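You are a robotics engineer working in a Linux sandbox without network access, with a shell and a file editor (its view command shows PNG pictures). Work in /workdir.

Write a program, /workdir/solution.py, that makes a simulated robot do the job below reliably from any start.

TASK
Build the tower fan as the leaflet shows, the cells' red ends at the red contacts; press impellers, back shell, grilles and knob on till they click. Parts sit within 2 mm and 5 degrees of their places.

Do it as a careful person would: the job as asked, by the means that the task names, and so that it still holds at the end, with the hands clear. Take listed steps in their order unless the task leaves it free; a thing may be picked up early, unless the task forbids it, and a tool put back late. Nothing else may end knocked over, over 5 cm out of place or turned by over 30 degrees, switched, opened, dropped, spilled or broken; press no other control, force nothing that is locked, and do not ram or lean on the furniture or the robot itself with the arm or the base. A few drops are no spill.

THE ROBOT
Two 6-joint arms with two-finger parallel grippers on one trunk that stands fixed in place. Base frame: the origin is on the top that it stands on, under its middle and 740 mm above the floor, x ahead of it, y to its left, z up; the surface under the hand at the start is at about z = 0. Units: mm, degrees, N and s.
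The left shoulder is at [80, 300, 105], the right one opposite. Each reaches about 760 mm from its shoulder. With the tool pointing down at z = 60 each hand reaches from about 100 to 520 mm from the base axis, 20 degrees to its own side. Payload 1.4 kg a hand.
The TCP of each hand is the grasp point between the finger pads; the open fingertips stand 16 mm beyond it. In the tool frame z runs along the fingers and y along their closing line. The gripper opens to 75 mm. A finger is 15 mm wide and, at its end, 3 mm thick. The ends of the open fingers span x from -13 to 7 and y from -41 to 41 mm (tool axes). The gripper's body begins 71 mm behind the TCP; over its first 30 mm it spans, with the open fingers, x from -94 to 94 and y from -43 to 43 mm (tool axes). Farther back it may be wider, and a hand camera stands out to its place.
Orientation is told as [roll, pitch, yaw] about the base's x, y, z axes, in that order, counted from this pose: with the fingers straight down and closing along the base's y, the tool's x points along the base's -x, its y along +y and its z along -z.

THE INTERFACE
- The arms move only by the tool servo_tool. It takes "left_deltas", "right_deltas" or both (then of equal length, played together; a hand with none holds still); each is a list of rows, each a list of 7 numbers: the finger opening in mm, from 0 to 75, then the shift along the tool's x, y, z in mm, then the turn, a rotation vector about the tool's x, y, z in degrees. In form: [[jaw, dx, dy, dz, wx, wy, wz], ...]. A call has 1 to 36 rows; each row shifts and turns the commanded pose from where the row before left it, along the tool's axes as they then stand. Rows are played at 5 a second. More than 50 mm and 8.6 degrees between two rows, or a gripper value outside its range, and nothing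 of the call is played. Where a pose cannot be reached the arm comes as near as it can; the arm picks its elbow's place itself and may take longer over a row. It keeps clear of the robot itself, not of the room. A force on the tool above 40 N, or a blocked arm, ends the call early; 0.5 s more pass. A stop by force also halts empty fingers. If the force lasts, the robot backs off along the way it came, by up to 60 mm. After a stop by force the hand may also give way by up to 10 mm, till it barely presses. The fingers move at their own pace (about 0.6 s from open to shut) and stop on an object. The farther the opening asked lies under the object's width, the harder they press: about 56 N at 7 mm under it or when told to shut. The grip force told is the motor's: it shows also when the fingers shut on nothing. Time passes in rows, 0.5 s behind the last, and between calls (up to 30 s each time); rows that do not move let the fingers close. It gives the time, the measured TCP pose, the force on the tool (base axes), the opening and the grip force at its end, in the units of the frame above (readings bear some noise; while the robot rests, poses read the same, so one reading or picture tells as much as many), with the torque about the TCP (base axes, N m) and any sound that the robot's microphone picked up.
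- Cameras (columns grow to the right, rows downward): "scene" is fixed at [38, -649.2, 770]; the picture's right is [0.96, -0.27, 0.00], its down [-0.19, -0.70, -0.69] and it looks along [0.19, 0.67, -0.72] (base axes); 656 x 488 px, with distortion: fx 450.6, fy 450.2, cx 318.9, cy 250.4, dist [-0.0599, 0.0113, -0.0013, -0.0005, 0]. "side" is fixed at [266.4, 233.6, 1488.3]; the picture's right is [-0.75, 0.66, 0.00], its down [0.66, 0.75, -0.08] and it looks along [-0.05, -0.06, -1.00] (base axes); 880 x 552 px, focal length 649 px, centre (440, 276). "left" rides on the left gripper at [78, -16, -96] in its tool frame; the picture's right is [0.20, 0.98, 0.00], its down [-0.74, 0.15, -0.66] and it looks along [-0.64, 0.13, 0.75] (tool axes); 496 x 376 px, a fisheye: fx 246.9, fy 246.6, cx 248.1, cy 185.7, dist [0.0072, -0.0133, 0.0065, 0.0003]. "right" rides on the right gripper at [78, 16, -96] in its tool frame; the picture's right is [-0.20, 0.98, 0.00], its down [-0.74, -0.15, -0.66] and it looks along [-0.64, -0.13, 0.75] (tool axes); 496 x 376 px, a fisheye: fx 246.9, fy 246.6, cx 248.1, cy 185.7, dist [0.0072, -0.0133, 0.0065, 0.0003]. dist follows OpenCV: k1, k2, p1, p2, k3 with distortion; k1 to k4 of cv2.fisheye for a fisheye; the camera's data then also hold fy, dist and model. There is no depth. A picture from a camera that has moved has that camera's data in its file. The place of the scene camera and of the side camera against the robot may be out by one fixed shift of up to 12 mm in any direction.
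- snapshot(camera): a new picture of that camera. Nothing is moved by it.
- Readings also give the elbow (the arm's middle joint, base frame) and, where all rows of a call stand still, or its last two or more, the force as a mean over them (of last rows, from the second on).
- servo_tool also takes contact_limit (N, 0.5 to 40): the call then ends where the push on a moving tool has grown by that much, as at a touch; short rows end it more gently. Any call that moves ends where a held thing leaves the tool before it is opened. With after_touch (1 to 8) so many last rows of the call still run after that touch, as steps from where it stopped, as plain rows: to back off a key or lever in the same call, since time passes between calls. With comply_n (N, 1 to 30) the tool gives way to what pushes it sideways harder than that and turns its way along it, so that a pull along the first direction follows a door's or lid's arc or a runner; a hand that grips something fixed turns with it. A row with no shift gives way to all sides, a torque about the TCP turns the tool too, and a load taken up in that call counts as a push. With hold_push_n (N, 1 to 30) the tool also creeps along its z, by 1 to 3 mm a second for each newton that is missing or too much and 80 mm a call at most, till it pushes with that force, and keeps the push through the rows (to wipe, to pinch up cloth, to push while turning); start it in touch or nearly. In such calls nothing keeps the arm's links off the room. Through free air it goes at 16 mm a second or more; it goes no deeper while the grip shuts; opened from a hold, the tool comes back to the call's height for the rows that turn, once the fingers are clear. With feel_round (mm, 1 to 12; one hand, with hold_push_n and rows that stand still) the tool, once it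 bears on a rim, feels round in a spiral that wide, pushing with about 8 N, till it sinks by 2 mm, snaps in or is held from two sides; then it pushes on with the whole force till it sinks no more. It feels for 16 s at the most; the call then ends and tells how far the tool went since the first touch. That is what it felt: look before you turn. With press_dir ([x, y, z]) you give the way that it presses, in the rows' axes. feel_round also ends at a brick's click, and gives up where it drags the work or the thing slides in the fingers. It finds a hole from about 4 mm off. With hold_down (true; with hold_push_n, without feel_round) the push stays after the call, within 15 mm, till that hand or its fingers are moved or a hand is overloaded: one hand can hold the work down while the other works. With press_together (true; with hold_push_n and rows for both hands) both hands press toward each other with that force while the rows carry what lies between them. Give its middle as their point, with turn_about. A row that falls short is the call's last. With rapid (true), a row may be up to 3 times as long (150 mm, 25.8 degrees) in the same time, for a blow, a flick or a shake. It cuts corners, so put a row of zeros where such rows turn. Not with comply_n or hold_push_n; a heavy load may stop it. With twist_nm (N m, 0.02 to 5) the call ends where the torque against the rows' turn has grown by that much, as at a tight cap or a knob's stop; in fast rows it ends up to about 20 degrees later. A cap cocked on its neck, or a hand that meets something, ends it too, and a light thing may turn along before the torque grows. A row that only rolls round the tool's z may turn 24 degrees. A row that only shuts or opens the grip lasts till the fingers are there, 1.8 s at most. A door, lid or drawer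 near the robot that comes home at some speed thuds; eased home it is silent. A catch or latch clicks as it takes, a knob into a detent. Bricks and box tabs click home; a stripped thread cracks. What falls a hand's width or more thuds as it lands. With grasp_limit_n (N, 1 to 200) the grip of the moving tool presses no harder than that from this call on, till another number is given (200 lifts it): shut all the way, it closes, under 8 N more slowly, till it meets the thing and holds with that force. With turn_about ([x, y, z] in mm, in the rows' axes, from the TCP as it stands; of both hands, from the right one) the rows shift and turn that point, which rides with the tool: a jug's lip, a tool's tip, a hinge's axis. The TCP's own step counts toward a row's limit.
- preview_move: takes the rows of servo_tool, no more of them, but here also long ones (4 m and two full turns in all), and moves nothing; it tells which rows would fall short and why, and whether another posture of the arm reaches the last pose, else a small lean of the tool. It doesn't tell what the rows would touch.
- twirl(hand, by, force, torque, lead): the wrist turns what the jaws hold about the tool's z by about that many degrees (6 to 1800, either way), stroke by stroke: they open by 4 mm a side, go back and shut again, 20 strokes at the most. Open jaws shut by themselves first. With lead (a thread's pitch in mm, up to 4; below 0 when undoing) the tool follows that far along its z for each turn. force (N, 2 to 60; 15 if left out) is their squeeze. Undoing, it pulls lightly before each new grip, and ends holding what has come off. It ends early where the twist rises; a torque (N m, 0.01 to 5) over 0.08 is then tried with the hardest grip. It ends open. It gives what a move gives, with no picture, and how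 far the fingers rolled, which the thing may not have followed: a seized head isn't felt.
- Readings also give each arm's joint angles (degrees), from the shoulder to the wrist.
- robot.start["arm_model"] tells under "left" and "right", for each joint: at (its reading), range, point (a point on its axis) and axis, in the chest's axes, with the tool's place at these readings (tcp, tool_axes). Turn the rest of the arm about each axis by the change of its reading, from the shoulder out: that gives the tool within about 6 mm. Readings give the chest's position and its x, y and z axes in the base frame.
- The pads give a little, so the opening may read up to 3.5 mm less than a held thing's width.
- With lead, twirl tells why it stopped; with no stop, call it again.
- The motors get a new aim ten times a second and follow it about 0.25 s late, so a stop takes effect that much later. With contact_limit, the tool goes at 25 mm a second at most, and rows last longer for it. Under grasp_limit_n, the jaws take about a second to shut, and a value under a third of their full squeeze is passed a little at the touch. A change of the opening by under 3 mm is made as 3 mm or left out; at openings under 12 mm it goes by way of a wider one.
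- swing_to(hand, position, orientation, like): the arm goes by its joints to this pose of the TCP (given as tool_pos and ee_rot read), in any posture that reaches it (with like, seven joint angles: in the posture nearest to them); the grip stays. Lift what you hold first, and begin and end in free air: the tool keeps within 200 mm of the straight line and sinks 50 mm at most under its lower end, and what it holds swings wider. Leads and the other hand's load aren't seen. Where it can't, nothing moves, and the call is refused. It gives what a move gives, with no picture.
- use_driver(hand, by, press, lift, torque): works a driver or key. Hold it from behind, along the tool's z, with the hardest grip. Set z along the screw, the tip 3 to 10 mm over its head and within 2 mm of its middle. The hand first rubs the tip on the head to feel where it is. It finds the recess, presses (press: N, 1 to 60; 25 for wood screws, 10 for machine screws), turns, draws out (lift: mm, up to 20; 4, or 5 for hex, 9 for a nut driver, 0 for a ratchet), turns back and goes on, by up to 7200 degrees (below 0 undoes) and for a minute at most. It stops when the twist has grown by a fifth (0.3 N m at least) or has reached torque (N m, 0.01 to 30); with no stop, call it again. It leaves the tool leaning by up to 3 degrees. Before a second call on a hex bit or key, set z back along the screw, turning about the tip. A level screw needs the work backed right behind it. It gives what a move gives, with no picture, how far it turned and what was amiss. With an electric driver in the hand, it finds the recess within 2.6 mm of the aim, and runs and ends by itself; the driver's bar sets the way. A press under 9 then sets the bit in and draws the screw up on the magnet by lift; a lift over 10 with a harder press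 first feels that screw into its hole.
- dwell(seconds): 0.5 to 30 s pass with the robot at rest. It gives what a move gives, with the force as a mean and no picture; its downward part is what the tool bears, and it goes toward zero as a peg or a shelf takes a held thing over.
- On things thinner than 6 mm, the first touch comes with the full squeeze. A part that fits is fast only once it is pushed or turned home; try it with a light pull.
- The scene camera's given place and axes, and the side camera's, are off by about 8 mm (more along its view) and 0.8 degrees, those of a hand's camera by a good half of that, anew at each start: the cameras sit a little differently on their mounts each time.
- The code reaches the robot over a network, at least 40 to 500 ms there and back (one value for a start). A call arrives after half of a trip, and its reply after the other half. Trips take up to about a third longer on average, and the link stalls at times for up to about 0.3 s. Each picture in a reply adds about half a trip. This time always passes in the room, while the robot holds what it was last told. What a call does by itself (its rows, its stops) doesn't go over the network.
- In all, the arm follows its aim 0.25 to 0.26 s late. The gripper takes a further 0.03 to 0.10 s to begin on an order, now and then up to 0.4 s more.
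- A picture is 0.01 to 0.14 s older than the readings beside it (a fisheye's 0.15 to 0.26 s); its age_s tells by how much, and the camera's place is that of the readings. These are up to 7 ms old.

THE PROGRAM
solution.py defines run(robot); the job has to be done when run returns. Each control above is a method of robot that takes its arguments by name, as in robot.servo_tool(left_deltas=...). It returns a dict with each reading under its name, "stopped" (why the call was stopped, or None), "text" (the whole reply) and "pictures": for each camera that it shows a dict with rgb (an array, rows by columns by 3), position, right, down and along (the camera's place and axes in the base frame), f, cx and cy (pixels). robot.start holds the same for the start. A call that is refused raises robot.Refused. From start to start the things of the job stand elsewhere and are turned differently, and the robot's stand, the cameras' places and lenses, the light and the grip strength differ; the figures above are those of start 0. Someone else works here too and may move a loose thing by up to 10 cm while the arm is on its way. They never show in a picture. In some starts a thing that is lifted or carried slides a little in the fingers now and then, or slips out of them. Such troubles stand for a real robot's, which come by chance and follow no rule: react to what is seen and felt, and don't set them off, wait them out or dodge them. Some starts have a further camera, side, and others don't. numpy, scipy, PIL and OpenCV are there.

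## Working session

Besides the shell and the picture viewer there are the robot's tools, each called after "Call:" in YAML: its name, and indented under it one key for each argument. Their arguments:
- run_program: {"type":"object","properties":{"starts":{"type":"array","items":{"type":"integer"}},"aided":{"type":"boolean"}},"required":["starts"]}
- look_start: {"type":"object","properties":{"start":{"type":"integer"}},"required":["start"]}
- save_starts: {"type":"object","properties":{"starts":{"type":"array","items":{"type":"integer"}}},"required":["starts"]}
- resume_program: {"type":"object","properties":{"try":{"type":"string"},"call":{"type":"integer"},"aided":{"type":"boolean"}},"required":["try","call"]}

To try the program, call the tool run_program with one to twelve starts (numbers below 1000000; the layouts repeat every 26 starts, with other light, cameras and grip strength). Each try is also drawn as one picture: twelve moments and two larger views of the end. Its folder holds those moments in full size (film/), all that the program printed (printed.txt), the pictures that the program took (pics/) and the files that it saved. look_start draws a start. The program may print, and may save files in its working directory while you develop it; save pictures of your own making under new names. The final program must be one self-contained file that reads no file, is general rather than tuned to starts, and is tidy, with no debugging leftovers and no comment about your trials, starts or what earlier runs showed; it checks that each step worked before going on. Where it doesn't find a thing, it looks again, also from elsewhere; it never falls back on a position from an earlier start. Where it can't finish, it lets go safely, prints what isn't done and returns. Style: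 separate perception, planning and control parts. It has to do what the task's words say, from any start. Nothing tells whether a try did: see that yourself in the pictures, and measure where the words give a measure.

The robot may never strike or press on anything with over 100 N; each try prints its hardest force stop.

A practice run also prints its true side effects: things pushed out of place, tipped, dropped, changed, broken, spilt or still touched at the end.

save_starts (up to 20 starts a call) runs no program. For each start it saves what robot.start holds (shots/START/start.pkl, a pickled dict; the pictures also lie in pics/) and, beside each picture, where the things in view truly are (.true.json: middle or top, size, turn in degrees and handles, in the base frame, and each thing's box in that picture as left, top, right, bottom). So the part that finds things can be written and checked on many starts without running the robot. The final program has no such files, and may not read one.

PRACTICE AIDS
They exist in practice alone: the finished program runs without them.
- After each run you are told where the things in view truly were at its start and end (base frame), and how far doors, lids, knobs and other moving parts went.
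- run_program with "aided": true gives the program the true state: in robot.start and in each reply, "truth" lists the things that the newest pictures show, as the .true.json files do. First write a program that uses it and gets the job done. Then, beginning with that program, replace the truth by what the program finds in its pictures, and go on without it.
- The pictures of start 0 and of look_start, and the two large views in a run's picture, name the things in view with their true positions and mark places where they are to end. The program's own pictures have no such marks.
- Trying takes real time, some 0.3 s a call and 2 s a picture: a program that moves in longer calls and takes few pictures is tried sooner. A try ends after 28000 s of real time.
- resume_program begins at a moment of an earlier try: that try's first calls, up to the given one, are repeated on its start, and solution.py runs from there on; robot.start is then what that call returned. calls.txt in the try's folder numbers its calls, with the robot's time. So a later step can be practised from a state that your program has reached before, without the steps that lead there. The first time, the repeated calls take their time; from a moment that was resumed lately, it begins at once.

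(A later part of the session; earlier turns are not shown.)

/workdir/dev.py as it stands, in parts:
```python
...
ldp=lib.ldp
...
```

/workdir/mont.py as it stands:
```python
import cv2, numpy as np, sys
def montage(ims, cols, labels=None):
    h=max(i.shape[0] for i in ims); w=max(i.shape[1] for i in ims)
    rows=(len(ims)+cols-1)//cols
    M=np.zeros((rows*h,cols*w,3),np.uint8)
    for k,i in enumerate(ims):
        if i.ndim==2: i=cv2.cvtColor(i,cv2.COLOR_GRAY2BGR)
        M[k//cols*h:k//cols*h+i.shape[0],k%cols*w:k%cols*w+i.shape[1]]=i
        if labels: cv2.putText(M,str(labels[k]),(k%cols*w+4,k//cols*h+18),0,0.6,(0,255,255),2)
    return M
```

```bash
cd /workdir && cat src/m_arm.py src/n_job.py; cat ex.py; cat dev.py; cat solution.py
```

```text
# ================================================================ control: one arm

FRICTION = np.array([0.37, 0.8, 0.75, 0.6, 0.7, 0.55])  # how far each joint trails its aim
STIFFNESS = np.array([80, 80, 80, 10, 10, 10]) * RAD    # N m for a degree


class Arm:
    """Moves one arm by its joints, allowing for their offsets, play and friction."""

    def __init__(self, robot, hand):
        self.robot, self.hand, self.side = robot, hand, SIDES[hand]
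        self.reply = robot.start
        self.aim = read_tool(robot.start, hand)
        self.q = read_joints(robot.start, hand)
        self.rig = Rig(self.side, self.q)
        self.way, self.bias = np.zeros(6), np.zeros(6)
        self.jaw = 75.0
        self.load = None

    @property
    def angles(self):
        return self.rig.angles(self.q, self.way)

    @property
    def tool(self):
        return self.rig.tool(self.angles)

    @property
    def width(self):
        return self.reply[self.hand + '_grip_width']

    def snapshot(self):
        picture = Picture(self.robot.snapshot(camera=self.hand)['pictures'][self.hand], self.width)
        return View(picture, self.rig, self.q, self.way)

    def look(self):
        view = self.snapshot()
        hide_hand(view.picture, self.rig.mount)
        return view

    def rows_to(self, aims, jaw):
        """A row for each aim, which are joint readings, and more rows where one would be too long."""
        rows, tool, last = [], self.aim, inverse(self.side, self.aim)
        for aim in aims:
            step = twist_of(inv(tool) @ forward(self.side, aim))
            count = 1 + int(max(norm(step[:3]) / 45, norm(step[3:]) / 8))
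            for part in range(1, count + 1):
                before, tool = tool, forward(self.side, last + (aim - last) * part / count)
                rows.append([jaw] + twist_of(inv(before) @ tool).tolist())
            last = aim
        return rows

    def send(self, aims, jaw=None, **options):
        self.jaw = self.jaw if jaw is None else float(np.clip(jaw, 0, 75))
        rows = self.rows_to(aims, self.jaw)
        for first in range(0, len(rows), 36):
            self.reply = self.robot.servo_tool(**{self.hand + '_deltas': rows[first:first + 36]}, **options)
            if self.reply['stopped'] or any('out of reach' in key for key in self.reply):
                self.take_readings([])
                self.aim = forward(self.side, self.q)
                raise Trouble(f"the {self.hand} arm was stopped: {self.reply['stopped'] or 'out of reach'}")
        self.aim = forward(self.side, aims[-1])
        self.take_readings(aims)

    def take_readings(self, aims):
        """Reads the joints, and works out from the aims on the way which way each of them last turned."""
        q, before = read_joints(self.reply, self.hand), self.q
        for aim in [*aims, None]:
            after = q if aim is None else np.clip(before, aim - self.bias - FRICTION - 0.3, aim - self.bias + FRICTION + 0.3)
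            turned = after - before
            if aim is None:
                turned = np.where(abs(before - self.q) > 0.3, 0, turned)
            self.way = np.clip(self.way + np.where(abs(turned) > 0.06, turned, 0) / 0.15, -1, 1)
            before = after
        self.q = q

    def aims_for(self, path):
        """Aims that lead the links through the angles of a path. Joints that need not turn are left at rest."""
        aims, last, way, lead = [], self.angles, self.way, np.zeros(6)
        for angles in path:
            turns = abs(angles - last) > 0.12
            way = np.where(turns, np.sign(angles - last), way)
            last, lead = np.where(turns, angles, last), np.where(turns, way * FRICTION, lead)
            aims.append(np.where(lead != 0, angles - self.rig.offset + self.rig.play * way + lead, self.q) + self.bias)
        return aims

    def follow(self, path, jaw=None, rest=1, free=True):
        """Moves along a path of link angles. In free air it learns from how far off it ends."""
        start, aims = self.angles, self.aims_for(path)
        self.send(aims + aims[-1:] * rest, jaw)
        if free and rest:
            run = abs(path[-1] - (path[-2] if len(path) > 1 else start)) > 0.5
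            self.bias += 0.2 * run * np.clip(path[-1] - self.angles, -0.5, 0.5)

    def go_straight(self, tool, step=12, jaw=None, rest=1, free=True):
        self.follow(straight(self.rig, self.tool, tool, step), jaw, rest, free)

    def grip(self, jaw, rows=1):
        self.send([self.q + self.bias] * rows, jaw)

    def sinking(self):
        """The joints' turns that lower the tool by a millimetre."""
        return np.linalg.solve(jacobian(self.side, self.angles, self.tool[:3, 3]), [0, 0, -1, 0, 0, 0])

    def settle(self, tool):
        """Comes to a pose near by. Each joint backs off first, since it can't make a very small step."""
        goal = reach(self.rig, tool, 1.0)
        if goal is None:
            raise Trouble('a pose is out of reach')
        back = 4 * self.sinking()
        back = np.where(abs(back) > 0.1, np.sign(back), np.where(self.way < 0, -1, 1)) * np.maximum(abs(back), 0.9)
        self.follow([goal - back] * 2 + [goal - back / 2, goal])

    def trim(self, point, place, tolerance):
        """Turns the wrist, in several tries, till a point of the tool is over a place. Gives the miss that is left."""
        extra = np.zeros(6)
        for tries in range(9):
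            at = apply(self.tool, point)
            slope = jacobian(self.side, self.angles, at)[:2, 3:5]
            miss = place[:2] - at[:2]
            turn = np.zeros(6)
            turn[3:5] = np.linalg.solve(slope, miss)
            turn[3:5] *= abs(turn[3:5]) * norm(slope.T) > 0.7 * tolerance
            if norm(miss) < tolerance or tries == 8 or not turn.any():
                return norm(miss)
            goal = self.angles + turn
            back = (abs(turn) < 0.5) * np.sign(turn) * 0.7
            aims = self.aims_for([goal - back - np.sign(turn) * 0.2, goal])
            self.send([aims[0], aims[0], aims[1] + extra * (turn != 0), aims[1] + extra * (turn != 0)])
            extra += 0.3 * (turn != 0) * (goal - self.angles)

    def pressing(self, force, point):
        """What to add to the aims so that a point of the tool presses straight down with a force."""
        slope = jacobian(self.side, self.angles, apply(self.tool, point))[2] / RAD / 1000
        return -force * slope / STIFFNESS


# ================================================================== control: the job

SCAN = np.array([[10, 7, 95, 72, 60, 95], [-14, 8, 84, 74, 79, 85], [20, 8, 92, 75, 90, 20], [-4, 10, 90, 84, 106, -32],
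                 [14, -12, 125, 83, 138, -80], [29, -13, 127, 74, 136, -103]], float)


@dataclass
class Load:
    """A held part, and its pose in the tool's frame."""
    kind: Kind
    held: np.ndarray


class Builder:
    def __init__(self, robot):
        self.world = World()
        self.arms = [Arm(robot, hand) for hand in SIDES]
        self.parked = set()

    # ------------------------------------------------------------ moving about

    def travel(self, arm, goal, jaw=None, rest=2):
        """Takes an arm to link angles, with the other arm out of its way."""
        for other in self.arms:
            if other is not arm:
                self.park(other)
        self.parked.discard(arm)
        self.cross(arm, goal, jaw, rest)

    def cross(self, arm, goal, jaw, rest):
        points = hand_points(arm.side, arm.width if jaw is None else max(jaw, arm.width))
        if arm.load:
            points = np.vstack([points, load_points(arm.load.kind, arm.load.held)])
        arm.follow(route(self.world, arm.rig, arm.angles, goal, points), jaw, rest)

    def park(self, arm):
        if arm not in self.parked:
            for swing in range(-50, 1, 10):
                goal = np.array([swing, *FOLDED, 90, 0]) + arm.rig.offset
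                if self.world.headroom[map_index(apply(arm.rig.tool(goal), hand_points(arm.side, 75)))].min() > 35:
                    break
            self.cross(arm, goal, None, 0)
            self.parked.add(arm)

    # ------------------------------------------------------------ looking about

    def survey(self):
        """Looks over the table with both hands, finds the parts, and calibrates the arms on them."""
        world, rigs = self.world, [arm.rig for arm in self.arms]
        for arm in self.arms:
            views = []
            for count, goal in enumerate(SCAN):
                path = [lifted(arm.rig, angles, 125) for angles in between(arm.angles, goal, 6)]
                arm.follow(path + [goal], 0 if count % 2 else 75, rest=2)
                views.append(arm.snapshot())
            arm.rig.learn_mount([view.picture for view in views[:5]])
            for view in views:
                hide_hand(view.picture, arm.rig.mount)
            world.views += views
        world.shell = find_shell(world.views, front_outline, SHELL_TOP)
        if world.shell is None:
            raise Trouble('the front shell is not to be seen')
        world.draw_map()
        self.calibrate_on_shell(True)
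        for arm in self.arms:
            for goal in shell_views(world, arm.rig):
                self.travel(arm, goal, 0)
                world.views.append(arm.look())
        sightings = self.calibrate_on_shell(False)
        self.take_stock(world.views, KIT)
        calibrate_on_parts(world, rigs, sightings)
        world.draw_map()

    def calibrate_on_shell(self, widely):
        world = self.world
        for wide in ((True, False) if widely else (False,)):
            sightings = [(view, 'shell', fit) for view in world.views
                         for fit in [sight_front_shell(view, world.shell, wide)] if fit]
            places = {'shell': world.shell}
            calibrate([arm.rig for arm in self.arms], places, sightings, 5)
            world.shell = places['shell']
        return sightings

    def take_stock(self, views, kinds):
        world = self.world
        if BACK in kinds:
            back = find_shell(views, back_outline, 0, world.shell)
            if back is not None:
                world.note(BACK, back, 9)
        for view in views:
            for found in detect(view, kinds):
                world.note(*found)
        world.weed_out()

    # ------------------------------------------------------------ taking a part

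    def take(self, arm, part, tool):
        """Grasps a part that lies on the table; tool is the grasp's pose for the part's known pose."""
        kind, grasp = part.kind, inv(part.pose) @ tool
        self.travel(arm, stance(arm.rig, raised(tool, HOVER)), opening(kind))
        view = arm.look()
        fit = sight_part(view, part, 18)
        if fit is None:
            raise Trouble(f'the {kind.name} is not where it was')
        seen = view.camera @ fit.seen_at
        fit = sight(view, kind, levelled(seen, lying_height(kind, seen)), 2)
        seen = view.camera @ fit.seen_at
        if not HANDLING[kind].across:
            grasp = flat(0, 0, 0, yaw_of(part.pose) - yaw_of(seen)) @ grasp
        part.pose = levelled(seen, lying_height(kind, seen))
        tool = levelled(seen, seen[2, 3]) @ grasp
        arm.follow(straight(arm.rig, arm.tool, raised(tool, 35), 20) + straight(arm.rig, raised(tool, 35), tool, 9),
                   free=False)
        held = inv(arm.tool) @ levelled(seen, seen[2, 3])
        arm.grip(0)
        held[1, 3] = 0
        arm.load = Load(kind, held)
        self.world.loose.remove(part)
        arm.go_straight(raised(arm.tool, 25))
        view = arm.look()
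        return self.sight_load(arm, view, 2.5)

    def sight_load(self, arm, view, doubt):
        """Updates the pose of the held part from a view."""
        load, picture = arm.load, view.picture
        expected = inv(arm.rig.mount) @ load.held
        start = seek(picture, load.kind.outline, expected, 8, picture.hidden)[1] if load.kind is not BACK else expected
        fit = fit_outline(picture, load.kind.outline, expected, (doubt, doubt, doubt / 2, 0.7, 0.7, 6),
                          (6, 5, 4, 3, 2, 2, 2), start=start)
        if fit.support > 0.5:
            load.held = arm.rig.mount @ fit.seen_at
        return fit

    # ------------------------------------------------------------ building it in

    def sight_assembly(self, arm, view, shell):
        hidden = view.picture.hidden
        if arm.load:
            hidden = hiding(view.picture, arm.load.kind, inv(arm.rig.mount) @ arm.load.held)
        return fit_outline(view.picture, assembly_outline(self.world.built), inv(view.camera) @ shell,
                           (2, 2, 1, 0.4, 0.4, 0.5), (6, 4, 3, 2, 2), hidden)


def shell_views(world, rig):
    """Link angles for a few close views of the front shell, from different sides."""
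    along = np.clip(apply(inv(world.shell), (*foot_of(rig), 0))[0], -100, 100)
    for spin, shift, height in ((70, 60, 115), (20, 0, 100), (-40, 60, 105), (-85, 0, 100)):
        away = apply(world.shell, (along + shift * rig.side, 0, 0))[:2] - foot_of(rig)
        place = foot_of(rig) + away * min(1, 440 / norm(away))
        yield stance(rig, flat(*place, height, bearing(away) + spin * rig.side) @ DOWN)


def seated_tool(load, frame, yaw):
    """The tool's pose that puts a held part at a frame, with the hand at about a yaw against it."""
    turn = yaw - yaw_of(inv(load.held) @ DOWN)
    if HANDLING[load.kind].across:
        turn = load.kind.period * round(turn / load.kind.period)
    return frame @ flat(0, 0, 0, turn) @ inv(load.held)
# dev: logging wrappers
from dev import *
import fan
cv2.setNumThreads(0)
LOG=[]; CALLS=[]; TAG=['']
class Spy:
    def __init__(s,robot): s.r=robot; s.start=robot.start; s.Refused=robot.Refused; s.n=0; s.last=robot.start; s.truth=robot.start.get('truth',[])
    def __getattr__(s,name):
        f=getattr(s.r,name)
        def g(**k):
            r=f(**k); s.n+=1
            if 't' in r and name!='preview_move': s.last=r
            if r.get('truth'): s.truth=r['truth']
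            CALLS.append(dict(n=s.n,name=name,tag=TAG[0],args=k,reply={a:b for a,b in r.items() if a not in('pictures','truth')})); return r
        return g
_snap=Arm.snapshot
def snapshot(self):
    s=self.robot.snapshot(camera=self.hand); data=s['pictures'][self.hand]
    v=View(Picture(data,self.width),self.rig,self.q,self.way)
    LOG.append(dict(h=self.hand,tag=TAG[0],pic=data,jaw=self.width,q=self.q,way=self.way,truth=self.robot.truth,t=self.reply['t'],n=self.robot.n,load=self.load and (self.load.kind.name,self.load.held.copy()))); return v
Arm.snapshot=snapshot
_send=Arm.send
def send(self,aims,jaw=None,**k):
    try: _send(self,aims,jaw,**k)
    finally: CALLS[-1].update(h=self.hand,aim=aims[-1],q=self.q,way=self.way,bias=self.bias.copy(),tool=self.tool)
Arm.send=send
F=[None]
def note(*a):
    if F[0] is None: F[0]=open('notes.txt','w')
    print(*[np.round(x,2) if isinstance(x,(float,np.floating)) else x for x in a],file=F[0],flush=True)
def save(B,**k): pickle.dump(dict(log=LOG,calls=CALLS,rigs={a.hand:a.rig for a in B.arms},shell=B.world.shell,built=[(p.kind.name,p.pose) for p in B.world.built],**k),open('log.pkl','wb'))
def sounds(r): return {k:v for k,v in r.items() if 'sound' in k or 'heard' in k or 'micro' in k}
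def truth_near(robot,kind,p):
    c=[t for t in robot.truth if kind.name in t['name']]
    return min(c,key=lambda t:norm(np.array(t['centre'][:2])-p[:2])) if c else None

import os,io
class Pk(pickle.Pickler):
    def persistent_id(s,o):
        if isinstance(o,Spy): return 'robot'
        if isinstance(o,Kind): return o.name
class Up(pickle.Unpickler):
    def persistent_load(s,i): return s.robot if i=='robot' else {k.name:k for k in KIT}[i]
def checkpoint(B,robot,**k):
    V=B.world.views; B.world.views=[]
    with open('ck_%d_%.2f.pkl'%(robot.n,robot.last['t']),'wb') as f: Pk(f).dump((B.__dict__,robot.n,robot.last['left_tool_pos'],k))
    B.world.views=V; note('checkpoint',robot.n)
def restore(B,robot):
    if robot.start.get('t',1)==0: return None
    for f in sorted(glob.glob('/workdir/runs/*/ck_*_%.2f.pkl'%robot.start['t']),reverse=True):
        u=Up(open(f,'rb')); u.robot=robot; d,n,p,k=u.load()
        if norm(np.subtract(p,robot.start['left_tool_pos']))<.6: B.__dict__.update(d); robot.n=n; note('restored',f); return k
    raise Exception('no checkpoint %s'%robot.start['t'])
from fan import *; import lib,pickle,glob,time,sys
from mont import montage
np.set_printoptions(precision=2,suppress=True,linewidth=170)
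KS=[0,1,3,5,6,9,11,14,16,18,21,23]
ldp=lib.ldp
def NOM(h): s=SIDES[h]; return flat(78,-16*s,-96,90-11.6*s)@pose(turn=(-41,0,0))
def show(P,items=(),s=2,box=None,gain=1.3,mask=None):
    im=np.clip(P.rgb[:,:,::-1]*gain,0,255).astype(np.uint8)
    if mask is not None: im[mask>0,1]//=2
    x0,y0,x1,y1=box if box is not None else (0,0,496,376)
    im=cv2.warpAffine(im,np.array([[s,0,(.5-x0)*s-.5],[0,s,(.5-y0)*s-.5]],float),(int((x1-x0)*s),int((y1-y0)*s)),flags=cv2.INTER_CUBIC)
    for it in items:
        T,O=it[:2]; col=it[2] if len(it)>2 else (0,0,255)
        if callable(O): e=inv(T)[:3,3]; O=O(e,max(1,norm(e)/120))
        for u in (P.project(apply(T,O[:,:3]))+.5-(x0,y0))*s-.5:
            if abs(u).max()<3000: cv2.circle(im,(int(u[0]*16),int(u[1]*16)),6 if s>2 else 1,col,-1,cv2.LINE_AA,4)
    return im
def crop(P,T,items,r=45,s=4,c=(0,0,10),**k):
    u=P.project(apply(T,c)); return show(P,items,s,(u[0]-r,u[1]-r,u[0]+r,u[1]+r),**k)
def out(ims,cols,lab=None,f='a'): cv2.imwrite(f'/workdir/v/{f}.png',montage(ims,cols,lab))
def scan(k,run='009'):
    D=ldp(f'runs/{run}_start{k}/scan.pkl'); rigs={h:Rig(SIDES[h],np.array([.5,25,75,81,89.3,.7])) for h in SIDES}; V=[]; way={}
    for d in D:
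        h=d['h']; way[h]=np.where(abs(d['dir'])>1.5,np.sign(d['dir']),way.get(h,0))
        V.append(View(Picture(d['pic'],d['r'][h+'_grip_width']),rigs[h],read_joints(d['r'],h),way[h]))
    for r in rigs.values():
        Ps=[v.picture for v in V if v.rig is r]; r.learn_mount([Ps[i] for i in (0,3,7,7)])
        for P in Ps: hide_hand(P,r.mount)
    return rigs,V[:12],D[0]['r']['truth']
def load(k,run='010',fresh=True):
    D=ldp(f'runs/{run}_start{k}/log.pkl'); rigs={h:Rig(SIDES[h],np.array([.5,25,75,81,89.3,.7])) for h in SIDES} if fresh else D['rigs']; V=[]
    for l in D['log']:
        v=View(Picture(l['pic'],l['jaw']),rigs[l['h']],l['q'],l['way']); v.tag=l['tag']; v.truth=l.get('truth'); v.h=l['h']; v.t=l['t']; V.append(v)
    for h,r in rigs.items():
        if fresh: r.learn_mount([v.picture for v in V if v.h==h][:5])
    for v in V: hide_hand(v.picture,v.rig.mount)
    return rigs,V,D
def mapim(W,truth=(),s=4):
    im=np.where(W.table[...,None],(90,120,150),(40,40,40)).astype(np.uint8); im[W.headroom<=0]=(220,220,220)
    im=cv2.resize(im[::-1,::-1].copy(),None,fx=s,fy=s,interpolation=cv2.INTER_NEAREST)
    px=lambda x,y:(int((MAP.shape[1]-.5-(y-MAP[0,0,1])/MAP_CELL)*s),int((MAP.shape[0]-.5-(x-MAP[0,0,0])/MAP_CELL)*s))
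    for x,y,r,t in W.obstacles(): cv2.circle(im,px(x,y),int(r/MAP_CELL*s),(0,255,0),1)
    for t in truth: cv2.circle(im,px(*t['centre'][:2]),3,(0,0,255),-1)
    return im
import sys,traceback
sys.path.insert(0,'/workdir')
from ex import *
def insert(B,robot,arm,seat,yaw):
    W=B.world; kind=arm.load.kind; H=HANDLING[kind]; shell=W.shell
    hover=lambda: raised(seated_tool(arm.load,shell@seat,yaw),H.entry+4)
    B.travel(arm,stance(arm.rig,raised(hover(),12))); arm.go_straight(hover(),4)
    for i in range(3):
        v=arm.look(); h0=arm.load.held; fh=B.sight_load(arm,v,1.); fa=B.sight_assembly(arm,v,shell)
        if fa.support>.5: shell=v.camera@fa.seen_at
        e=twist_of(inv(shell@seat)@arm.tool@arm.load.held)
        note('  look',fh.support,twist_of(inv(h0)@arm.load.held),'asm',fa.support,fa.shown,twist_of(inv(W.shell)@shell),'err',e)
        if norm(e[:2])<.45: break
        if norm(e[:2])>2.5 or abs(e[2]-H.entry-4)>2.5 or (H.across and abs(wrap(e[5],kind.period))>.5): arm.settle(hover())
        n=robot.n; m=arm.trim(arm.load.held[:3,3],(shell@seat)[:3,3],.35); note('  trim',m,robot.n-n)
    rel=lambda: twist_of(inv(shell@seat)@arm.tool@arm.load.held)[:5]
    T=arm.tool; z0=rel()[2]
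    for z in sorted({H.entry-3,max(H.entry-8,-1),H.entry/3,-2},reverse=True):
        arm.go_straight(raised(T,z-z0),2.5,free=False); r=arm.reply
        note('  down',float(z),rel(),r[arm.hand+'_ft_force'],sounds(r))
        if rel()[2]>z+5: break
    for f in ((6,12,18,24,30) if H.press else (6,)):
        q=arm.q+arm.bias+np.sign(arm.sinking())*FRICTION*(abs(arm.sinking())>.02)*.5; a=q+arm.pressing(f,arm.load.held[:3,3]); arm.send([a,a,a]); r=arm.reply
        note('  press',f,rel(),r[arm.hand+'_ft_force'],sounds(r))
    arm.grip(0,2); v=arm.look(); h0=arm.load.held; fh=B.sight_load(arm,v,1.); note('  relax',rel(),'slid',twist_of(inv(h0)@arm.load.held),fh.support)
    P=inv(shell)@arm.tool@arm.load.held
    arm.grip(arm.width+(6 if kind is CELL else 10)); arm.load=None
    arm.go_straight(raised(arm.tool,35)); v=arm.look()
    W.built.append(Part(kind,flat(*seat[:3,3],yaw_of(P))))
    t=truth_near(robot,kind,(shell@seat)[:3,3]); note('  truth',t and (apply(inv(W.shell),t['centre']),t['foot_top_z'],t['tilt'],t['yaw']))
def run(robot):
    robot=Spy(robot); B=Builder(robot); W=B.world
    try:
        k=restore(B,robot)
        if k is None: B.survey(); k={'step':0}
        W=B.world; note('missing',[k.name for k in W.missing()],robot.last['t']); step=-1
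        for kind in KIT:
            for x,y in SEATS[kind]:
                step+=1
                if step<k['step']: continue
                seat=flat(x,y,HANDLING[kind].seat); TAG[0]=kind.name; B.arms[0].grip(B.arms[0].jaw); checkpoint(B,robot,step=step)
                o=best_of((p[0],a,part,*p[1:]) for a in B.arms for part in W.of_kind(kind) for p in [plan_direct(W,a.rig,part,seat)] if p)
                if not o: note(kind.name,x,'no plan'); continue
                _,arm,part,y0,y1=o; note(kind.name,x,arm.hand,part.pose[:2,3],y0,y1,o[0],'call',robot.n,robot.last['t'])
                try: f=B.take(arm,part,grasp_pose(kind,part.pose,y0))
                except Trouble as e: note('  ',e); continue
                note('  held',arm.width,f.support,twist_of(DOWN@arm.load.held))
                if abs(arm.width-HANDLING[kind].width+1.5)>4: arm.grip(75); arm.load=None; continue
                insert(B,robot,arm,seat,y1)
    except Exception: note(traceback.format_exc())
    finally: save(B)
```

View /workdir/start0/pics/000_scene.png

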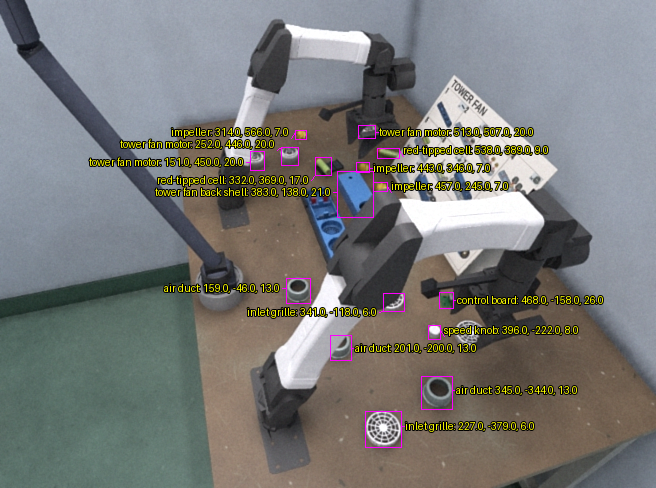

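```bash
cd /workdir && ls runs | tail -20; cat runs/012_start0/notes.txt | head -150; cat truths.py; cat plantest.py
```

```text
009_start14
009_start16
009_start18
009_start21
009_start23
009_start3
009_start5
009_start6
009_start9
010_start0
010_start13
010_start17
010_start4
011_start0
011_start14
011_start5
011_start9
012_start0
012_start5
012_start9
missing [] 98.7
checkpoint 43
motor -0.5 left [149.47 451.29] 60 0 47.87 call 43 120.2
  held 48.6 0.98 [  2.91   0.13 -35.31  -0.22  -0.31 -60.06]
  look 0.89 [-0.1  -0.07  0.21 -0.16  0.15  0.  ] asm 0.95 0.55 [-0.1   0.21 -0.13 -0.18  0.05  0.03] err [  0.15  -0.65  21.13   0.07   0.1  -60.2 ]
  trim 0.28 6
  look 0.91 [ 0.   -0.05  0.02 -0.06 -0.01  0.  ] asm 0.97 0.53 [-0.17  0.07  0.06 -0.25  0.05  0.05] err [ -0.17  -0.16  20.95   0.13   0.33 -60.22]
  down 13.5 [-0.27 -0.39 13.62 -0.04  0.36] [0.1, -0.3, 1.4] {}
  down 8.5 [-0.63 -0.58  8.02 -0.02  0.36] [-1.4, -0.3, 1.7] {}
  down 5.5 [-0.57 -0.57  4.84  0.18  0.28] [-0.8, -0.5, 2.1] {}
  down -2.0 [-0.81 -0.53  0.44 -0.06  0.38] [0.0, -0.3, 3.4] {}
  press 6 [-0.68 -0.44  0.24 -0.02  0.32] [1.1, -0.4, 6.5] {}
  relax [-0.27 -0.65  0.8   0.13  0.16] slid [ 0.09  0.19 -0.08  0.21 -0.08  0.  ] 0.62
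  truth (array([-1.18, -1.63,  4.  ]), [9.0, 48.0], 0, 8.0)
checkpoint 72
motor 61.5 left [252.29 447.27] 45 0 47.4 call 72 168.5
  held 48.9 0.95 [  4.18   0.3  -36.62  -0.04  -0.23 -45.01]
  look 0.9 [-0.12 -0.15  0.22 -0.16  0.23  0.  ] asm 0.92 0.38 [-0.74 -0.51 -0.21  0.11  0.02 -0.05] err [  0.91   0.12  21.08   0.08   0.   -44.98]
  trim 0.2 7
  look 0.93 [-0.03  0.04  0.01  0.08  0.05  0.  ] asm 0.96 0.38 [-0.77 -0.41  0.03  0.1  -0.09 -0.05] err [ -0.07  -0.2   21.34  -0.01   0.24 -44.96]
  down 13.5 [ 0.54  0.05 14.81  0.25  0.09] [-0.4, 0.8, 1.8] {}
  down 8.5 [ 0.58  0.07 10.27  0.12  0.16] [1.1, -0.3, 2.0] {}
  down 5.5 [ 0.43 -0.01  7.4  -0.01  0.24] [-0.3, 0.9, 2.1] {}
  down -2.0 [ 0.29 -0.46  0.34  0.22  0.12] [-0.8, 2.1, 3.1] {}
  press 6 [ 0.57 -0.59  0.21  0.23  0.07] [0.2, -0.5, 7.0] {}
  relax [ 0.54 -0.49  0.74  0.19  0.02] slid [ 0.12  0.01 -0.06 -0.05 -0.09  0.  ] 0.57
  truth (array([60.82, -1.56,  4.  ]), [9.0, 48.0], 0, 21.0)
checkpoint 101
motor 123.5 left [513.88 509.74] 135 0 43.79 call 101 215.1
  held 48.6 0.81 [   3.07    0.34  -42.02    0.21    0.29 -134.04]
  look 0.96 [ 0.09 -0.05  0.02 -0.13 -0.11 -0.  ] asm 0.93 0.27 [-0.56 -1.22  0.24  0.56  0.32  0.16] err [   1.82    1.26   24.24    0.51   -0.83 -134.1 ]
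  trim 0.16 3
  look 0.93 [-0.09  0.09 -0.1   0.06  0.02 -0.  ] asm 0.97 0.23 [-0.22 -1.49  0.83  0.76  0.24  0.14] err [  -0.17    0.49   20.15   -0.19   -0.18 -133.72]
  trim 0.24 0
  look 0.94 [-0.    0.05 -0.06  0.07 -0.03 -0.  ] asm 0.96 0.23 [-0.06 -1.82  0.74  0.84  0.28  0.16] err [  -0.29    0.77   20.26   -0.19   -0.4  -133.73]
  trim 0.34 1
  down 13.5 [ 0.58  0.46 16.06  0.03 -0.58] [1.9, -1.8, 2.4] {}
  down 8.5 [ 0.4   0.59 10.96  0.07 -0.53] [0.0, -0.7, 2.4] {}
  down 5.5 [ 0.06  0.74  7.04  0.1  -0.51] [0.4, -0.4, 2.5] {}
  down -2.0 [-0.07  0.83  1.21  0.23 -0.45] [0.4, 0.2, 3.3] {}
  press 6 [ 0.37  0.32  0.38  0.25 -0.74] [1.1, -1.5, 6.1] {}
  relax [ 0.39  0.49  1.14  0.28 -0.6 ] slid [ 0.04 -0.07  0.05 -0.08  0.   -0.  ] 0.69
  truth (array([123.82,  -1.5 ,   4.  ]), [9.0, 48.0], 0, 155.0)
checkpoint 130
impeller -0.5 left [313.16 567.49] 30 0 47.84 call 130 272.5
  held 33.0 0.9 [  2.26   0.16 -23.29   0.37  -0.16 -34.42]
  look 0.79 [-0.13  0.06 -0.04  0.13  0.23 -1.34] asm 0.87 0.53 [-0.7  -0.23  0.25  0.15 -0.17 -0.06] err [  3.28   1.04  16.15   0.36  -0.09 -35.65]
  trim 0.43 8
  look 0.86 [ 0.04  0.19 -0.01  0.15  0.16  1.24] asm 0.89 0.55 [ 0.18 -0.48  0.46  0.19 -0.25 -0.17] err [ -0.55   0.03  17.81   0.17   0.33 -34.29]
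  trim 0.1 8
  look 0.82 [-0.01 -0.02 -0.09  0.19  0.16 -0.48] asm 0.87 0.54 [ 0.   -0.36  0.56  0.13 -0.34 -0.09] err [  0.22  -0.17  20.35   0.18   0.39 -34.82]
  down 6.0 [1.24 1.25 9.05 0.21 0.41] [0.5, 1.2, 2.3] {}
  down 3.0 [0.29 0.33 6.03 0.16 0.46] [1.8, -1.9, 2.1] {}
  down 1.0 [0.22 0.56 4.86 0.19 0.43] [0.8, -1.5, 2.5] {}
  down -2.0 [0.01 0.64 4.23 0.18 0.43] [2.6, -2.5, 9.1] {}
  press 6 [0.5  0.34 4.29 0.17 0.41] [-0.3, 1.4, 7.1] {}
  press 12 [0.28 0.52 3.72 0.14 0.47] [-1.4, 1.9, 10.6] {}
  press 18 [ 0.37  0.11  2.15 -0.17  0.56] [-3.1, 2.4, 15.8] {'heard': 'snap'}
  press 24 [ 0.28  0.15  1.53 -0.29  0.6 ] [-3.4, 2.3, 22.6] {}
  press 30 [-0.46 -0.67 -1.8  -0.94  0.84] [-2.5, 0.8, 27.4] {}
  relax [0.47 0.55 3.44 0.01 0.53] slid [ 0.12 -0.11  0.03  0.18  0.03  0.06] 0.87
  truth (array([-0.18, -0.63, 24.  ]), [42.0, 57.0], 0, -56.0)
checkpoint 175
impeller 61.5 left [444.83 346.09] 45 0 46.71 call 175 341.5
  held 33.3 0.97 [ -0.     0.17 -23.38  -0.17   0.15 -45.39]
  look 0.79 [-0.07 -0.06  0.08 -0.01  0.41 -0.21] asm 0.92 0.36 [ 0.07 -0.59 -0.33  0.36 -0.32 -0.05] err [  0.84   2.12  15.7   -0.22   0.26 -45.43]
  trim 0.25 4
  look 0.87 [ 0.03  0.07 -0.05 -0.12  0.11  0.17] asm 0.95 0.37 [ 0.6  -0.65 -0.47  0.42 -0.6   0.07] err [ -0.32  -0.19  10.82  -0.79   0.58 -45.3 ]
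  down 6.0 [-0.52 -0.37  7.73 -0.77  0.56] [0.2, -1.2, 3.2] {}
  down 3.0 [-0.42 -0.11  5.48 -0.63  0.5 ] [0.4, -1.6, 3.3] {}
  down 1.0 [-0.26  0.07  5.48 -0.6   0.49] [1.0, -0.8, 4.6] {}
  down -2.0 [-0.23 -0.2   4.79 -0.61  0.52] [1.8, -2.9, 7.7] {}
  press 6 [ 0.11 -0.15  4.78 -0.61  0.47] [0.3, 0.9, 7.2] {}
  press 12 [-0.01 -0.16  4.13 -0.67  0.52] [-0.9, 1.1, 12.3] {}
  press 18 [ 0.05 -0.36  2.56 -0.82  0.55] [-0.6, 0.6, 18.0] {'heard': 'snap'}
  press 24 [ 0.12 -0.64  1.89 -0.89  0.54] [-2.2, 1.4, 23.6] {}
  press 30 [-1.62 -1.85 -2.52 -1.59  0.94] [0.0, 0.6, 28.4] {}
  relax [ 0.43 -0.12  4.22 -0.61  0.7 ] slid [-0.01 -0.07  0.01 -0.07  0.2  -0.06] 0.91
  truth (array([61.82, -0.56, 24.  ]), [42.0, 57.0], 0, 88.0)
checkpoint 206
impeller 123.5 left [458.69 244.61] 225 0 33.22 call 206 391.9
  held 31.7 0.81 [ -5.05   0.39 -22.28  -0.06  -0.11 146.37]
  look 0.84 [ 0.    0.08  0.03 -0.03 -0.01  0.32] asm 0.88 0.26 [ 0.61 -0.42 -0.27  0.02  0.1  -0.14] err [ -0.62   1.98  16.56  -0.64  -0.46 146.98]
  trim 1.42 8
  look 0.82 [-0.02 -0.02  0.12  0.07 -0.09  0.25] asm 0.88 0.26 [ 0.52 -1.27  0.05  0.07 -0.01 -0.16] err [  1.43   1.55  15.96  -0.04  -0.16 147.26]
  trim 0.12 8
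  look 0.89 [ 0.05  0.04 -0.06  0.02 -0.07 -0.37] asm 0.9 0.25 [-0.22 -0.13  0.11  0.12  0.04  0.  ] err [  0.58  -1.38  11.76  -0.53   1.2  146.8 ]
  trim 2.33 8
  down 6.0 [ 0.96  1.35  7.88 -0.34  0.3 ] [1.2, -3.8, 3.1] {}
  down 3.0 [ 0.39  1.14  5.24 -0.28  0.4 ] [1.4, -3.0, 2.9] {}
  down 1.0 [ 0.54  0.88  4.69 -0.22  0.43] [0.8, -0.3, 3.6] {}
  down -2.0 [ 0.71  0.78  4.36 -0.23  0.4 ] [1.9, -2.7, 5.8] {}
  press 6 [ 1.23  0.36  4.31 -0.28  0.39] [0.9, 0.0, 6.3] {}
  press 12 [ 1.13  0.24  3.13 -0.29  0.62] [-0.1, 0.9, 9.6] {}
  press 18 [ 1.31 -0.5   1.94 -0.29  0.8 ] [-1.2, 1.3, 16.3] {}
  press 24 [ 1.59 -0.86  0.56 -0.2   0.86] [-2.0, 3.6, 22.7] {'heard': 'snap'}
  press 30 [ 1.4  -0.85 -3.24  0.21  1.34] [-1.9, 3.4, 27.4] {}
  relax [ 2.02 -0.28  2.97 -0.07  0.4 ] slid [ 0.08  0.04 -0.03 -0.07 -0.23 -0.08] 0.86
  truth (array([123.82,  -0.5 ,  24.  ]), [42.0, 57.0], 0, 22.0)
checkpoint 258
duct -0.5 left [159.36 -45.28] 285 0 47.88 call 258 463.0
  held 46.0 0.82 [  0.86   0.17 -29.58   0.37   0.81  74.84]
  look 0.66 [-0.06  0.17 -0.04  0.33  0.1   0.  ] asm 0.94 0.43 [-0.07 -0.1   0.75 -0.07 -0.63  0.1 ] err [ 0.63 -0.25 22.41  0.62  0.66 74.68]
  trim 1.28 8
  look 0.61 [ 0.05  0.03 -0.19  0.24  0.04  0.  ] asm 0.91 0.43 [-0.54 -0.38  0.81 -0.13 -0.67  0.08] err [ 1.64  1.15 22.11  1.02  0.61 74.68]
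  trim 0.25 1
  look 0.61 [-0.03  0.02  0.05 -0.02 -0.02 -0.  ] asm 0.94 0.43 [-0.66 -0.48  0.88 -0.22 -0.67  0.06] err [ 0.59  0.02 22.3   1.05  0.87 74.7 ]
  trim 0.66 8
  down 14.0 [ 0.55 -0.58 15.25  0.72  1.11] [-0.9, -0.9, 2.8] {}
  down 9.0 [ 0.58 -0.33 10.14  0.76  0.81] [0.5, -0.3, 3.0] {}
  down 5.67 [-0.11 -0.57  5.51  0.77  1.05] [-0.8, 0.7, 2.6] {}
  down -2.0 [-0.02 -0.08 -0.64  0.77  0.89] [0.8, -1.2, 3.6] {}
  press 6 [ 0.32 -0.14 -0.87  0.67  0.87] [0.3, -0.9, 7.1] {}
  relax [ 0.95 -0.45 -0.36  0.26  0.4 ] slid [ 0.04 -0.43 -0.02 -0.59 -0.07 -0.  ] 0.71
  truth (array([-1.18, -1.63, 25.  ]), [37.0, 63.0], 0, 13.0)
checkpoint 297
duct 61.5 right [ 344.9 -343.5] 345 210 43.98 call 297 513.9
  held 47.8 0.91 [  0.51  -0.16 -27.46   0.28   0.4   15.14]
  look 0.69 [ 0.02 -0.12 -0.17 -0.26  0.2   0.  ] asm 0.85 0.4 [ 0.28  0.59  0.16  0.09  0.13 -0.1 ] err [  -1.36   -0.64   22.65   -0.11    0.5  -134.66]
  trim 0.11 4
  look 0.69 [ 0.04 -0.05 -0.19 -0.05  0.11 -0.  ] asm 0.87 0.39 [ 0.18  0.44  1.16  0.14  0.2  -0.08] err [  -0.15    0.14   22.78    0.48    0.64 -134.65]
  down 14.0 [ 0.3   0.12 13.74  0.55  0.52] [2.5, 4.6, 2.9] {}
  down 9.0 [-0.92  0.71  9.87  0.31  0.79] [2.4, 4.1, 1.9] {}
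  down 5.67 [0.3  0.44 5.88 0.52 0.57] [2.4, 4.7, 3.0] {}
  down -2.0 [0.4  0.37 0.29 0.51 0.57] [3.2, 6.4, 3.7] {}
  press 6 [ 0.33 -0.12 -0.64  0.47  0.39] [0.5, 2.0, 6.2] {}
  relax [0.3  0.37 0.11 0.53 0.53] slid [ 0.21 -0.07 -0.19 -0.    0.03  0.  ] 0.77
  truth (array([61.82, -0.56, 25.  ]), [37.0, 63.0], 0, 154.0)
checkpoint 323
duct 123.5 right [ 199.62 -199.11] 30 180 47.09 call 323 556.4
  held 46.8 0.85 [  2.01  -0.21 -26.11  -0.17  -0.18 -30.07]
  look 0.74 [-0.07  0.01  0.04 -0.22  0.02 -0.  ] asm 0.86 0.67 [-0.7   0.04  0.18  0.25  0.16  0.03] err [ -1.43  -0.25  23.97   0.24  -0.09 149.95]
  trim 0.13 0
  look 0.73 [ 0.05 -0.03 -0.05 -0.06 -0.   -0.  ] asm 0.87 0.64 [-1.43 -0.48 -0.29  0.34  0.22  0.09] err [  0.74   0.58  23.03   0.21   0.24 149.59]
  trim 0.23 1
  look 0.73 [-0.08 -0.04  0.02 -0.11  0.06 -0.  ] asm 0.88 0.65 [-1.74 -0.01  0.63  0.45  0.29 -0.01] err [  0.36  -0.27  22.3    0.21   0.6  149.65]
  trim 0.16 6
  down 14.0 [-0.65  0.52 15.01  0.74  0.62] [-0.2, 1.1, 2.1] {}
  down 9.0 [-0.84  0.52 11.56  0.89  0.59] [0.3, 0.7, 2.5] {}
  down 5.67 [-0.85  0.43  7.37  0.96  0.54] [1.3, 1.0, 2.5] {}
  down -2.0 [-1.24  0.91  4.93  1.07  0.47] [1.0, 2.2, 6.9] {}
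  press 6 [-1.56  0.88  4.95  1.19  0.51] [-0.7, -2.3, 5.9] {}
  relax [-1.85  1.03  5.63  1.64  0.34] slid [ 0.37  0.09 -0.19  0.05 -0.34 -0.  ] 0.84
  truth (array([123.82,  -0.5 ,  25.  ]), [37.0, 63.0], 0, 75.0)
checkpoint 353
cell -73.5 left [331.96 369.3 ] 0 0 46.79 call 353 597.9
  held 16.4 0.98 [ -0.28   0.18 -19.81   0.1    1.4    0.26]
  look 0.95 [-0.24 -0.1   0.2   0.01  0.39 -0.16] asm 0.92 0.34 [-0.27 -0.21  0.92  0.03 -0.41  0.03] err [ 0.91  0.13 17.01 -0.33  0.48 -0.17]
  trim 0.28 8
  look 0.95 [-0.2   0.    0.17 -0.    0.26  0.12] asm 0.93 0.34 [-0.54  0.53  1.13  0.11 -0.38  0.09] err [ 0.41 -0.47 17.31 -0.36  0.99 -0.23]
import json,glob
def truth(i):
    T={}
    for f in glob.glob(f'/workdir/shots/{i}/pics/*.true.json'):
        for t in json.load(open(f))['things']:
            T[(t['name'],tuple(t.get('centre',t.get('top',[]))))]=t
    return sorted(T.values(),key=lambda t:t['name'])
if __name__=='__main__':
    for i in range(26):
        print('---',i)
        last=None
        for t in truth(i):
            if t['name']!=last: print(('\n' if last else '')+t['name'],t['size'],end=': ')
            last=t['name']
            ex={k:v for k,v in t.items() if k not in('name','centre','size','yaw','tilt','foot_top_z','box')}
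            print(tuple(int(x) for x in t['centre']),int(t['yaw']),t['tilt'] or '',ex or '',end='; ')
        print()
from dev import *
from truths import truth
SH=ldp('shells.pkl')
def world_for(k):
    W=World(); c=SH[k]; T=truth(k)
    b=[t for t in T if 'back' in t['name']][0]
    y={2:110,3:110,6:-190,7:-190,11:-190,15:0,20:0,14:0,22:200,21:200,23:-110,10:160,0:110,4:0,8:0,19:0,25:110,12:-110,18:190,1:0}.get(k,c[1])
    W.shell=flat(min(280,b['centre'][0]-98),y,25,-90)
    for t in T:
        kind=[q for q in KIT if q.name in t['name']][0]
        W.loose.append(Part(kind,flat(*t['centre'][:2],t['foot_top_z'][0],t['yaw'])))
    B=flat(*b['centre'][:2],0,b['yaw'])
    leaf=apply(inv(W.shell@flat(0,330)),MAP); tall=(abs(leaf[...,0])<213)&(abs(leaf[...,1])<90)
    W.headroom=distance_from(tall)
    nest=apply(inv(W.shell),MAP)
    W.table=~tall&~((abs(nest[...,0])<195)&(abs(nest[...,1])<38))
    return W
if __name__=='__main__':
  for k in map(int,sys.argv[1:]) if sys.argv[1:] else range(26):
    W=world_for(k); rigs=[Rig(s,np.array([.5,25,75,81,89.3,.7])) for s in (1,-1)]; o=[]; t0=time.time()
    for kind in KIT:
        seats=[flat(x,y,HANDLING[kind].seat) for x,y in SEATS[kind]]
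        while seats and W.of_kind(kind):
            p=plan_next(W,rigs,kind,seats)
            if not p: o.append(f'**{kind.name[:3]} NONE {[q.pose[:2,3].round() for q in W.of_kind(kind)]}**'); break
            s=f"{kind.name[:3]}{'LR'[p.take.rig.side<0]}{p.ease:.0f}"+(f"/{p.take.lean}" if p.take.lean else '')+(f"r{p.take.roll}" if p.take.roll else '')
            if p.seated:
                W.loose.remove(p.part); W.built.append(Part(kind,p.frame)); seats=[q for q in seats if q is not p.frame]
                if p.ease<25 or p.take.lean>8: o.append(s)
            else: o.append('['+s+f"{p.part.pose[:2,3].astype(int)}>{p.frame[:2,3].astype(int)}]"); p.part.pose=p.frame.copy()
    print(k,'%.0fs'%(time.time()-t0),*o,flush=True)
```

```bash
cd /workdir && export OMP_NUM_THREADS=1 && cat > t.py <<'E'
from dev import *
P=[[] for _ in range(6)]; Q=[[] for _ in range(6)]
for k in (0,5,9):
    D=ldp(f'runs/012_start{k}/log.pkl'); last={}
    for c in D['calls']:
        if 'aim' not in c: continue
        h=c['h']; l=last.get(h); lag=c['aim']-c['q']; f=abs(np.array(c['reply'][h+'_ft_force'])[2])
        if l is not None:
            d=c['q']-l['q']; c['d']=d; c['f']=f; c['lag']=lag
            if 'd' in l and f<3.6 and l['f']<3.6:
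                for j in range(6):
                    if abs(d[j])>.45 and abs(l['d'][j])>.45 and abs(d).max()<8 and np.sign(lag[j])==np.sign(d[j]) and np.sign(l['lag'][j])==np.sign(l['d'][j]):
                        (P if d[j]*l['d'][j]>0 else Q)[j].append((abs(l['lag'][j]),abs(lag[j]),abs(d[j]),np.sign(d[j])))
        last[h]=c
for j in range(6):
    for nm,A in (('same',P[j]),('opp',Q[j])):
        A=np.array(A)
        if len(A)>5: print(j+1,nm,len(A),'mean',A[:,1].mean().round(2),'sd',A[:,1].std().round(2),'slope',np.polyfit(A[:,0],A[:,1],1)[0].round(2),'corr',np.corrcoef(A[:,0],A[:,1])[0,1].round(2),'vs step',np.polyfit(A[:,2],A[:,1],1).round(2))
E
python3 t.py; grep -A16 -E "^back|^board|^cell" runs/012_start0/notes.txt | cut -c1-200 | head -90
```

```text
1 opp 11 mean 0.28 sd 0.16 slope -0.83 corr -0.45 vs step [-0.8   0.81]
2 same 6 mean 0.9 sd 0.35 slope 0.03 corr 0.03 vs step [-0.18  1.14]
3 same 67 mean 0.7 sd 0.25 slope 0.27 corr 0.31 vs step [-0.03  0.74]
3 opp 14 mean 0.72 sd 0.36 slope 0.25 corr 0.3 vs step [-0.16  1.07]
4 same 67 mean 0.68 sd 0.3 slope 0.57 corr 0.48 vs step [-0.03  0.71]
4 opp 30 mean 0.67 sd 0.3 slope 0.05 corr 0.06 vs step [0.03 0.59]
5 opp 18 mean 0.69 sd 0.11 slope -0.31 corr -0.45 vs step [-0.83  1.15]
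cell -73.5 left [331.96 369.3 ] 0 0 46.79 call 353 597.9
  held 16.4 0.98 [ -0.28   0.18 -19.81   0.1    1.4    0.26]
  look 0.95 [-0.24 -0.1   0.2   0.01  0.39 -0.16] asm 0.92 0.34 [-0.27 -0.21  0.92  0.03 -0.41  0.03] err [ 0.91  0.13 17.01 -0.33  0.48 -0.17]
  trim 0.28 8
  look 0.95 [-0.2   0.    0.17 -0.    0.26  0.12] asm 0.93 0.34 [-0.54  0.53  1.13  0.11 -0.38  0.09] err [ 0.41 -0.47 17.31 -0.36  0.99 -0.23]
  trim 0.53 8
  look 0.97 [-0.03 -0.01  0.17  0.   -0.05 -0.01] asm 0.97 0.34 [ 0.08 -0.86  1.11  0.06 -0.57 -0.08] err [ 0.06  1.35 17.85 -0.05  1.25 -0.19]
  trim 0.31 3
  down 10.3 [ 0.6   0.14 14.86 -0.38  0.93] [1.3, -0.2, 7.1] {}
  down 5.3 [ 0.19  0.35 11.88 -0.14  0.94] [0.9, -0.5, 8.6] {}
  press 6 [ 0.52  0.42 11.86 -0.19  0.89] [-0.6, 1.7, 6.4] {}
  relax [ 0.41  0.56 12.34 -0.12  0.92] slid [0. 0. 0. 0. 0. 0.] 0.47
  truth (array([-72.16, -16.7 ,  11.  ]), [21.0, 51.0], 12, -91.0)
checkpoint 393
cell -73.5 no plan
checkpoint 394
board -131.5 no plan
checkpoint 395
back shell 0 left [383.9  137.89] 0 0 46.78 call 395 660.0
  held 59.3 0.69 [  0.59   0.07 -33.57  -0.28  -0.14  -0.11]
  look 0.7 [ 0.06  0.12 -0.07  0.13 -0.02  0.05] asm 0.0 0.0 [0. 0. 0. 0. 0. 0.] err [ 2.52  0.99 54.02 -0.03 -0.13 -0.01]
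  trim 0.33 8
  look 0.7 [ 0.01 -0.08  0.05 -0.08  0.01 -0.05] asm 0.0 0.0 [0. 0. 0. 0. 0. 0.] err [ 0.27  0.12 53.91 -0.22  0.08 -0.22]
  down 46.0 [ 0.67  0.6  46.63 -0.08 -0.11] [1.5, -1.2, 1.5] {}
  down 41.0 [ 1.2   0.76 41.68 -0.12 -0.08] [-0.3, 0.1, 1.8] {}
  down 16.33 [ 1.41  1.49 16.74 -0.05 -0.17] [-0.6, -0.5, 1.6] {}
  down -2.0 [ 1.54  1.9   4.85 -0.11 -0.07] [3.9, -5.1, 11.1] {}
  press 6 [ 2.06  1.87  4.6  -0.09 -0.09] [-0.8, 0.8, 7.2] {}
  press 12 [ 1.92  1.69  3.62 -0.08  0.08] [-0.3, -0.1, 12.5] {}
  press 18 [ 2.35  1.19  3.13 -0.16  0.11] [0.5, 0.1, 18.9] {}
  press 24 [ 2.36  0.87  2.83 -0.35  0.2 ] [-0.3, 1.4, 24.8] {}
  press 30 [ 1.76 -0.42 -0.7  -0.88  0.68] [-0.8, 2.6, 27.6] {}
  relax [ 2.81  1.16  4.34 -0.04  0.85] slid [-0.25  0.15  0.12  0.17  0.77  0.02] 0.78
  truth (array([ 1.82,  1.37, 26.  ]), [26.0, 75.0], 1, -90.0)
checkpoint 429
```

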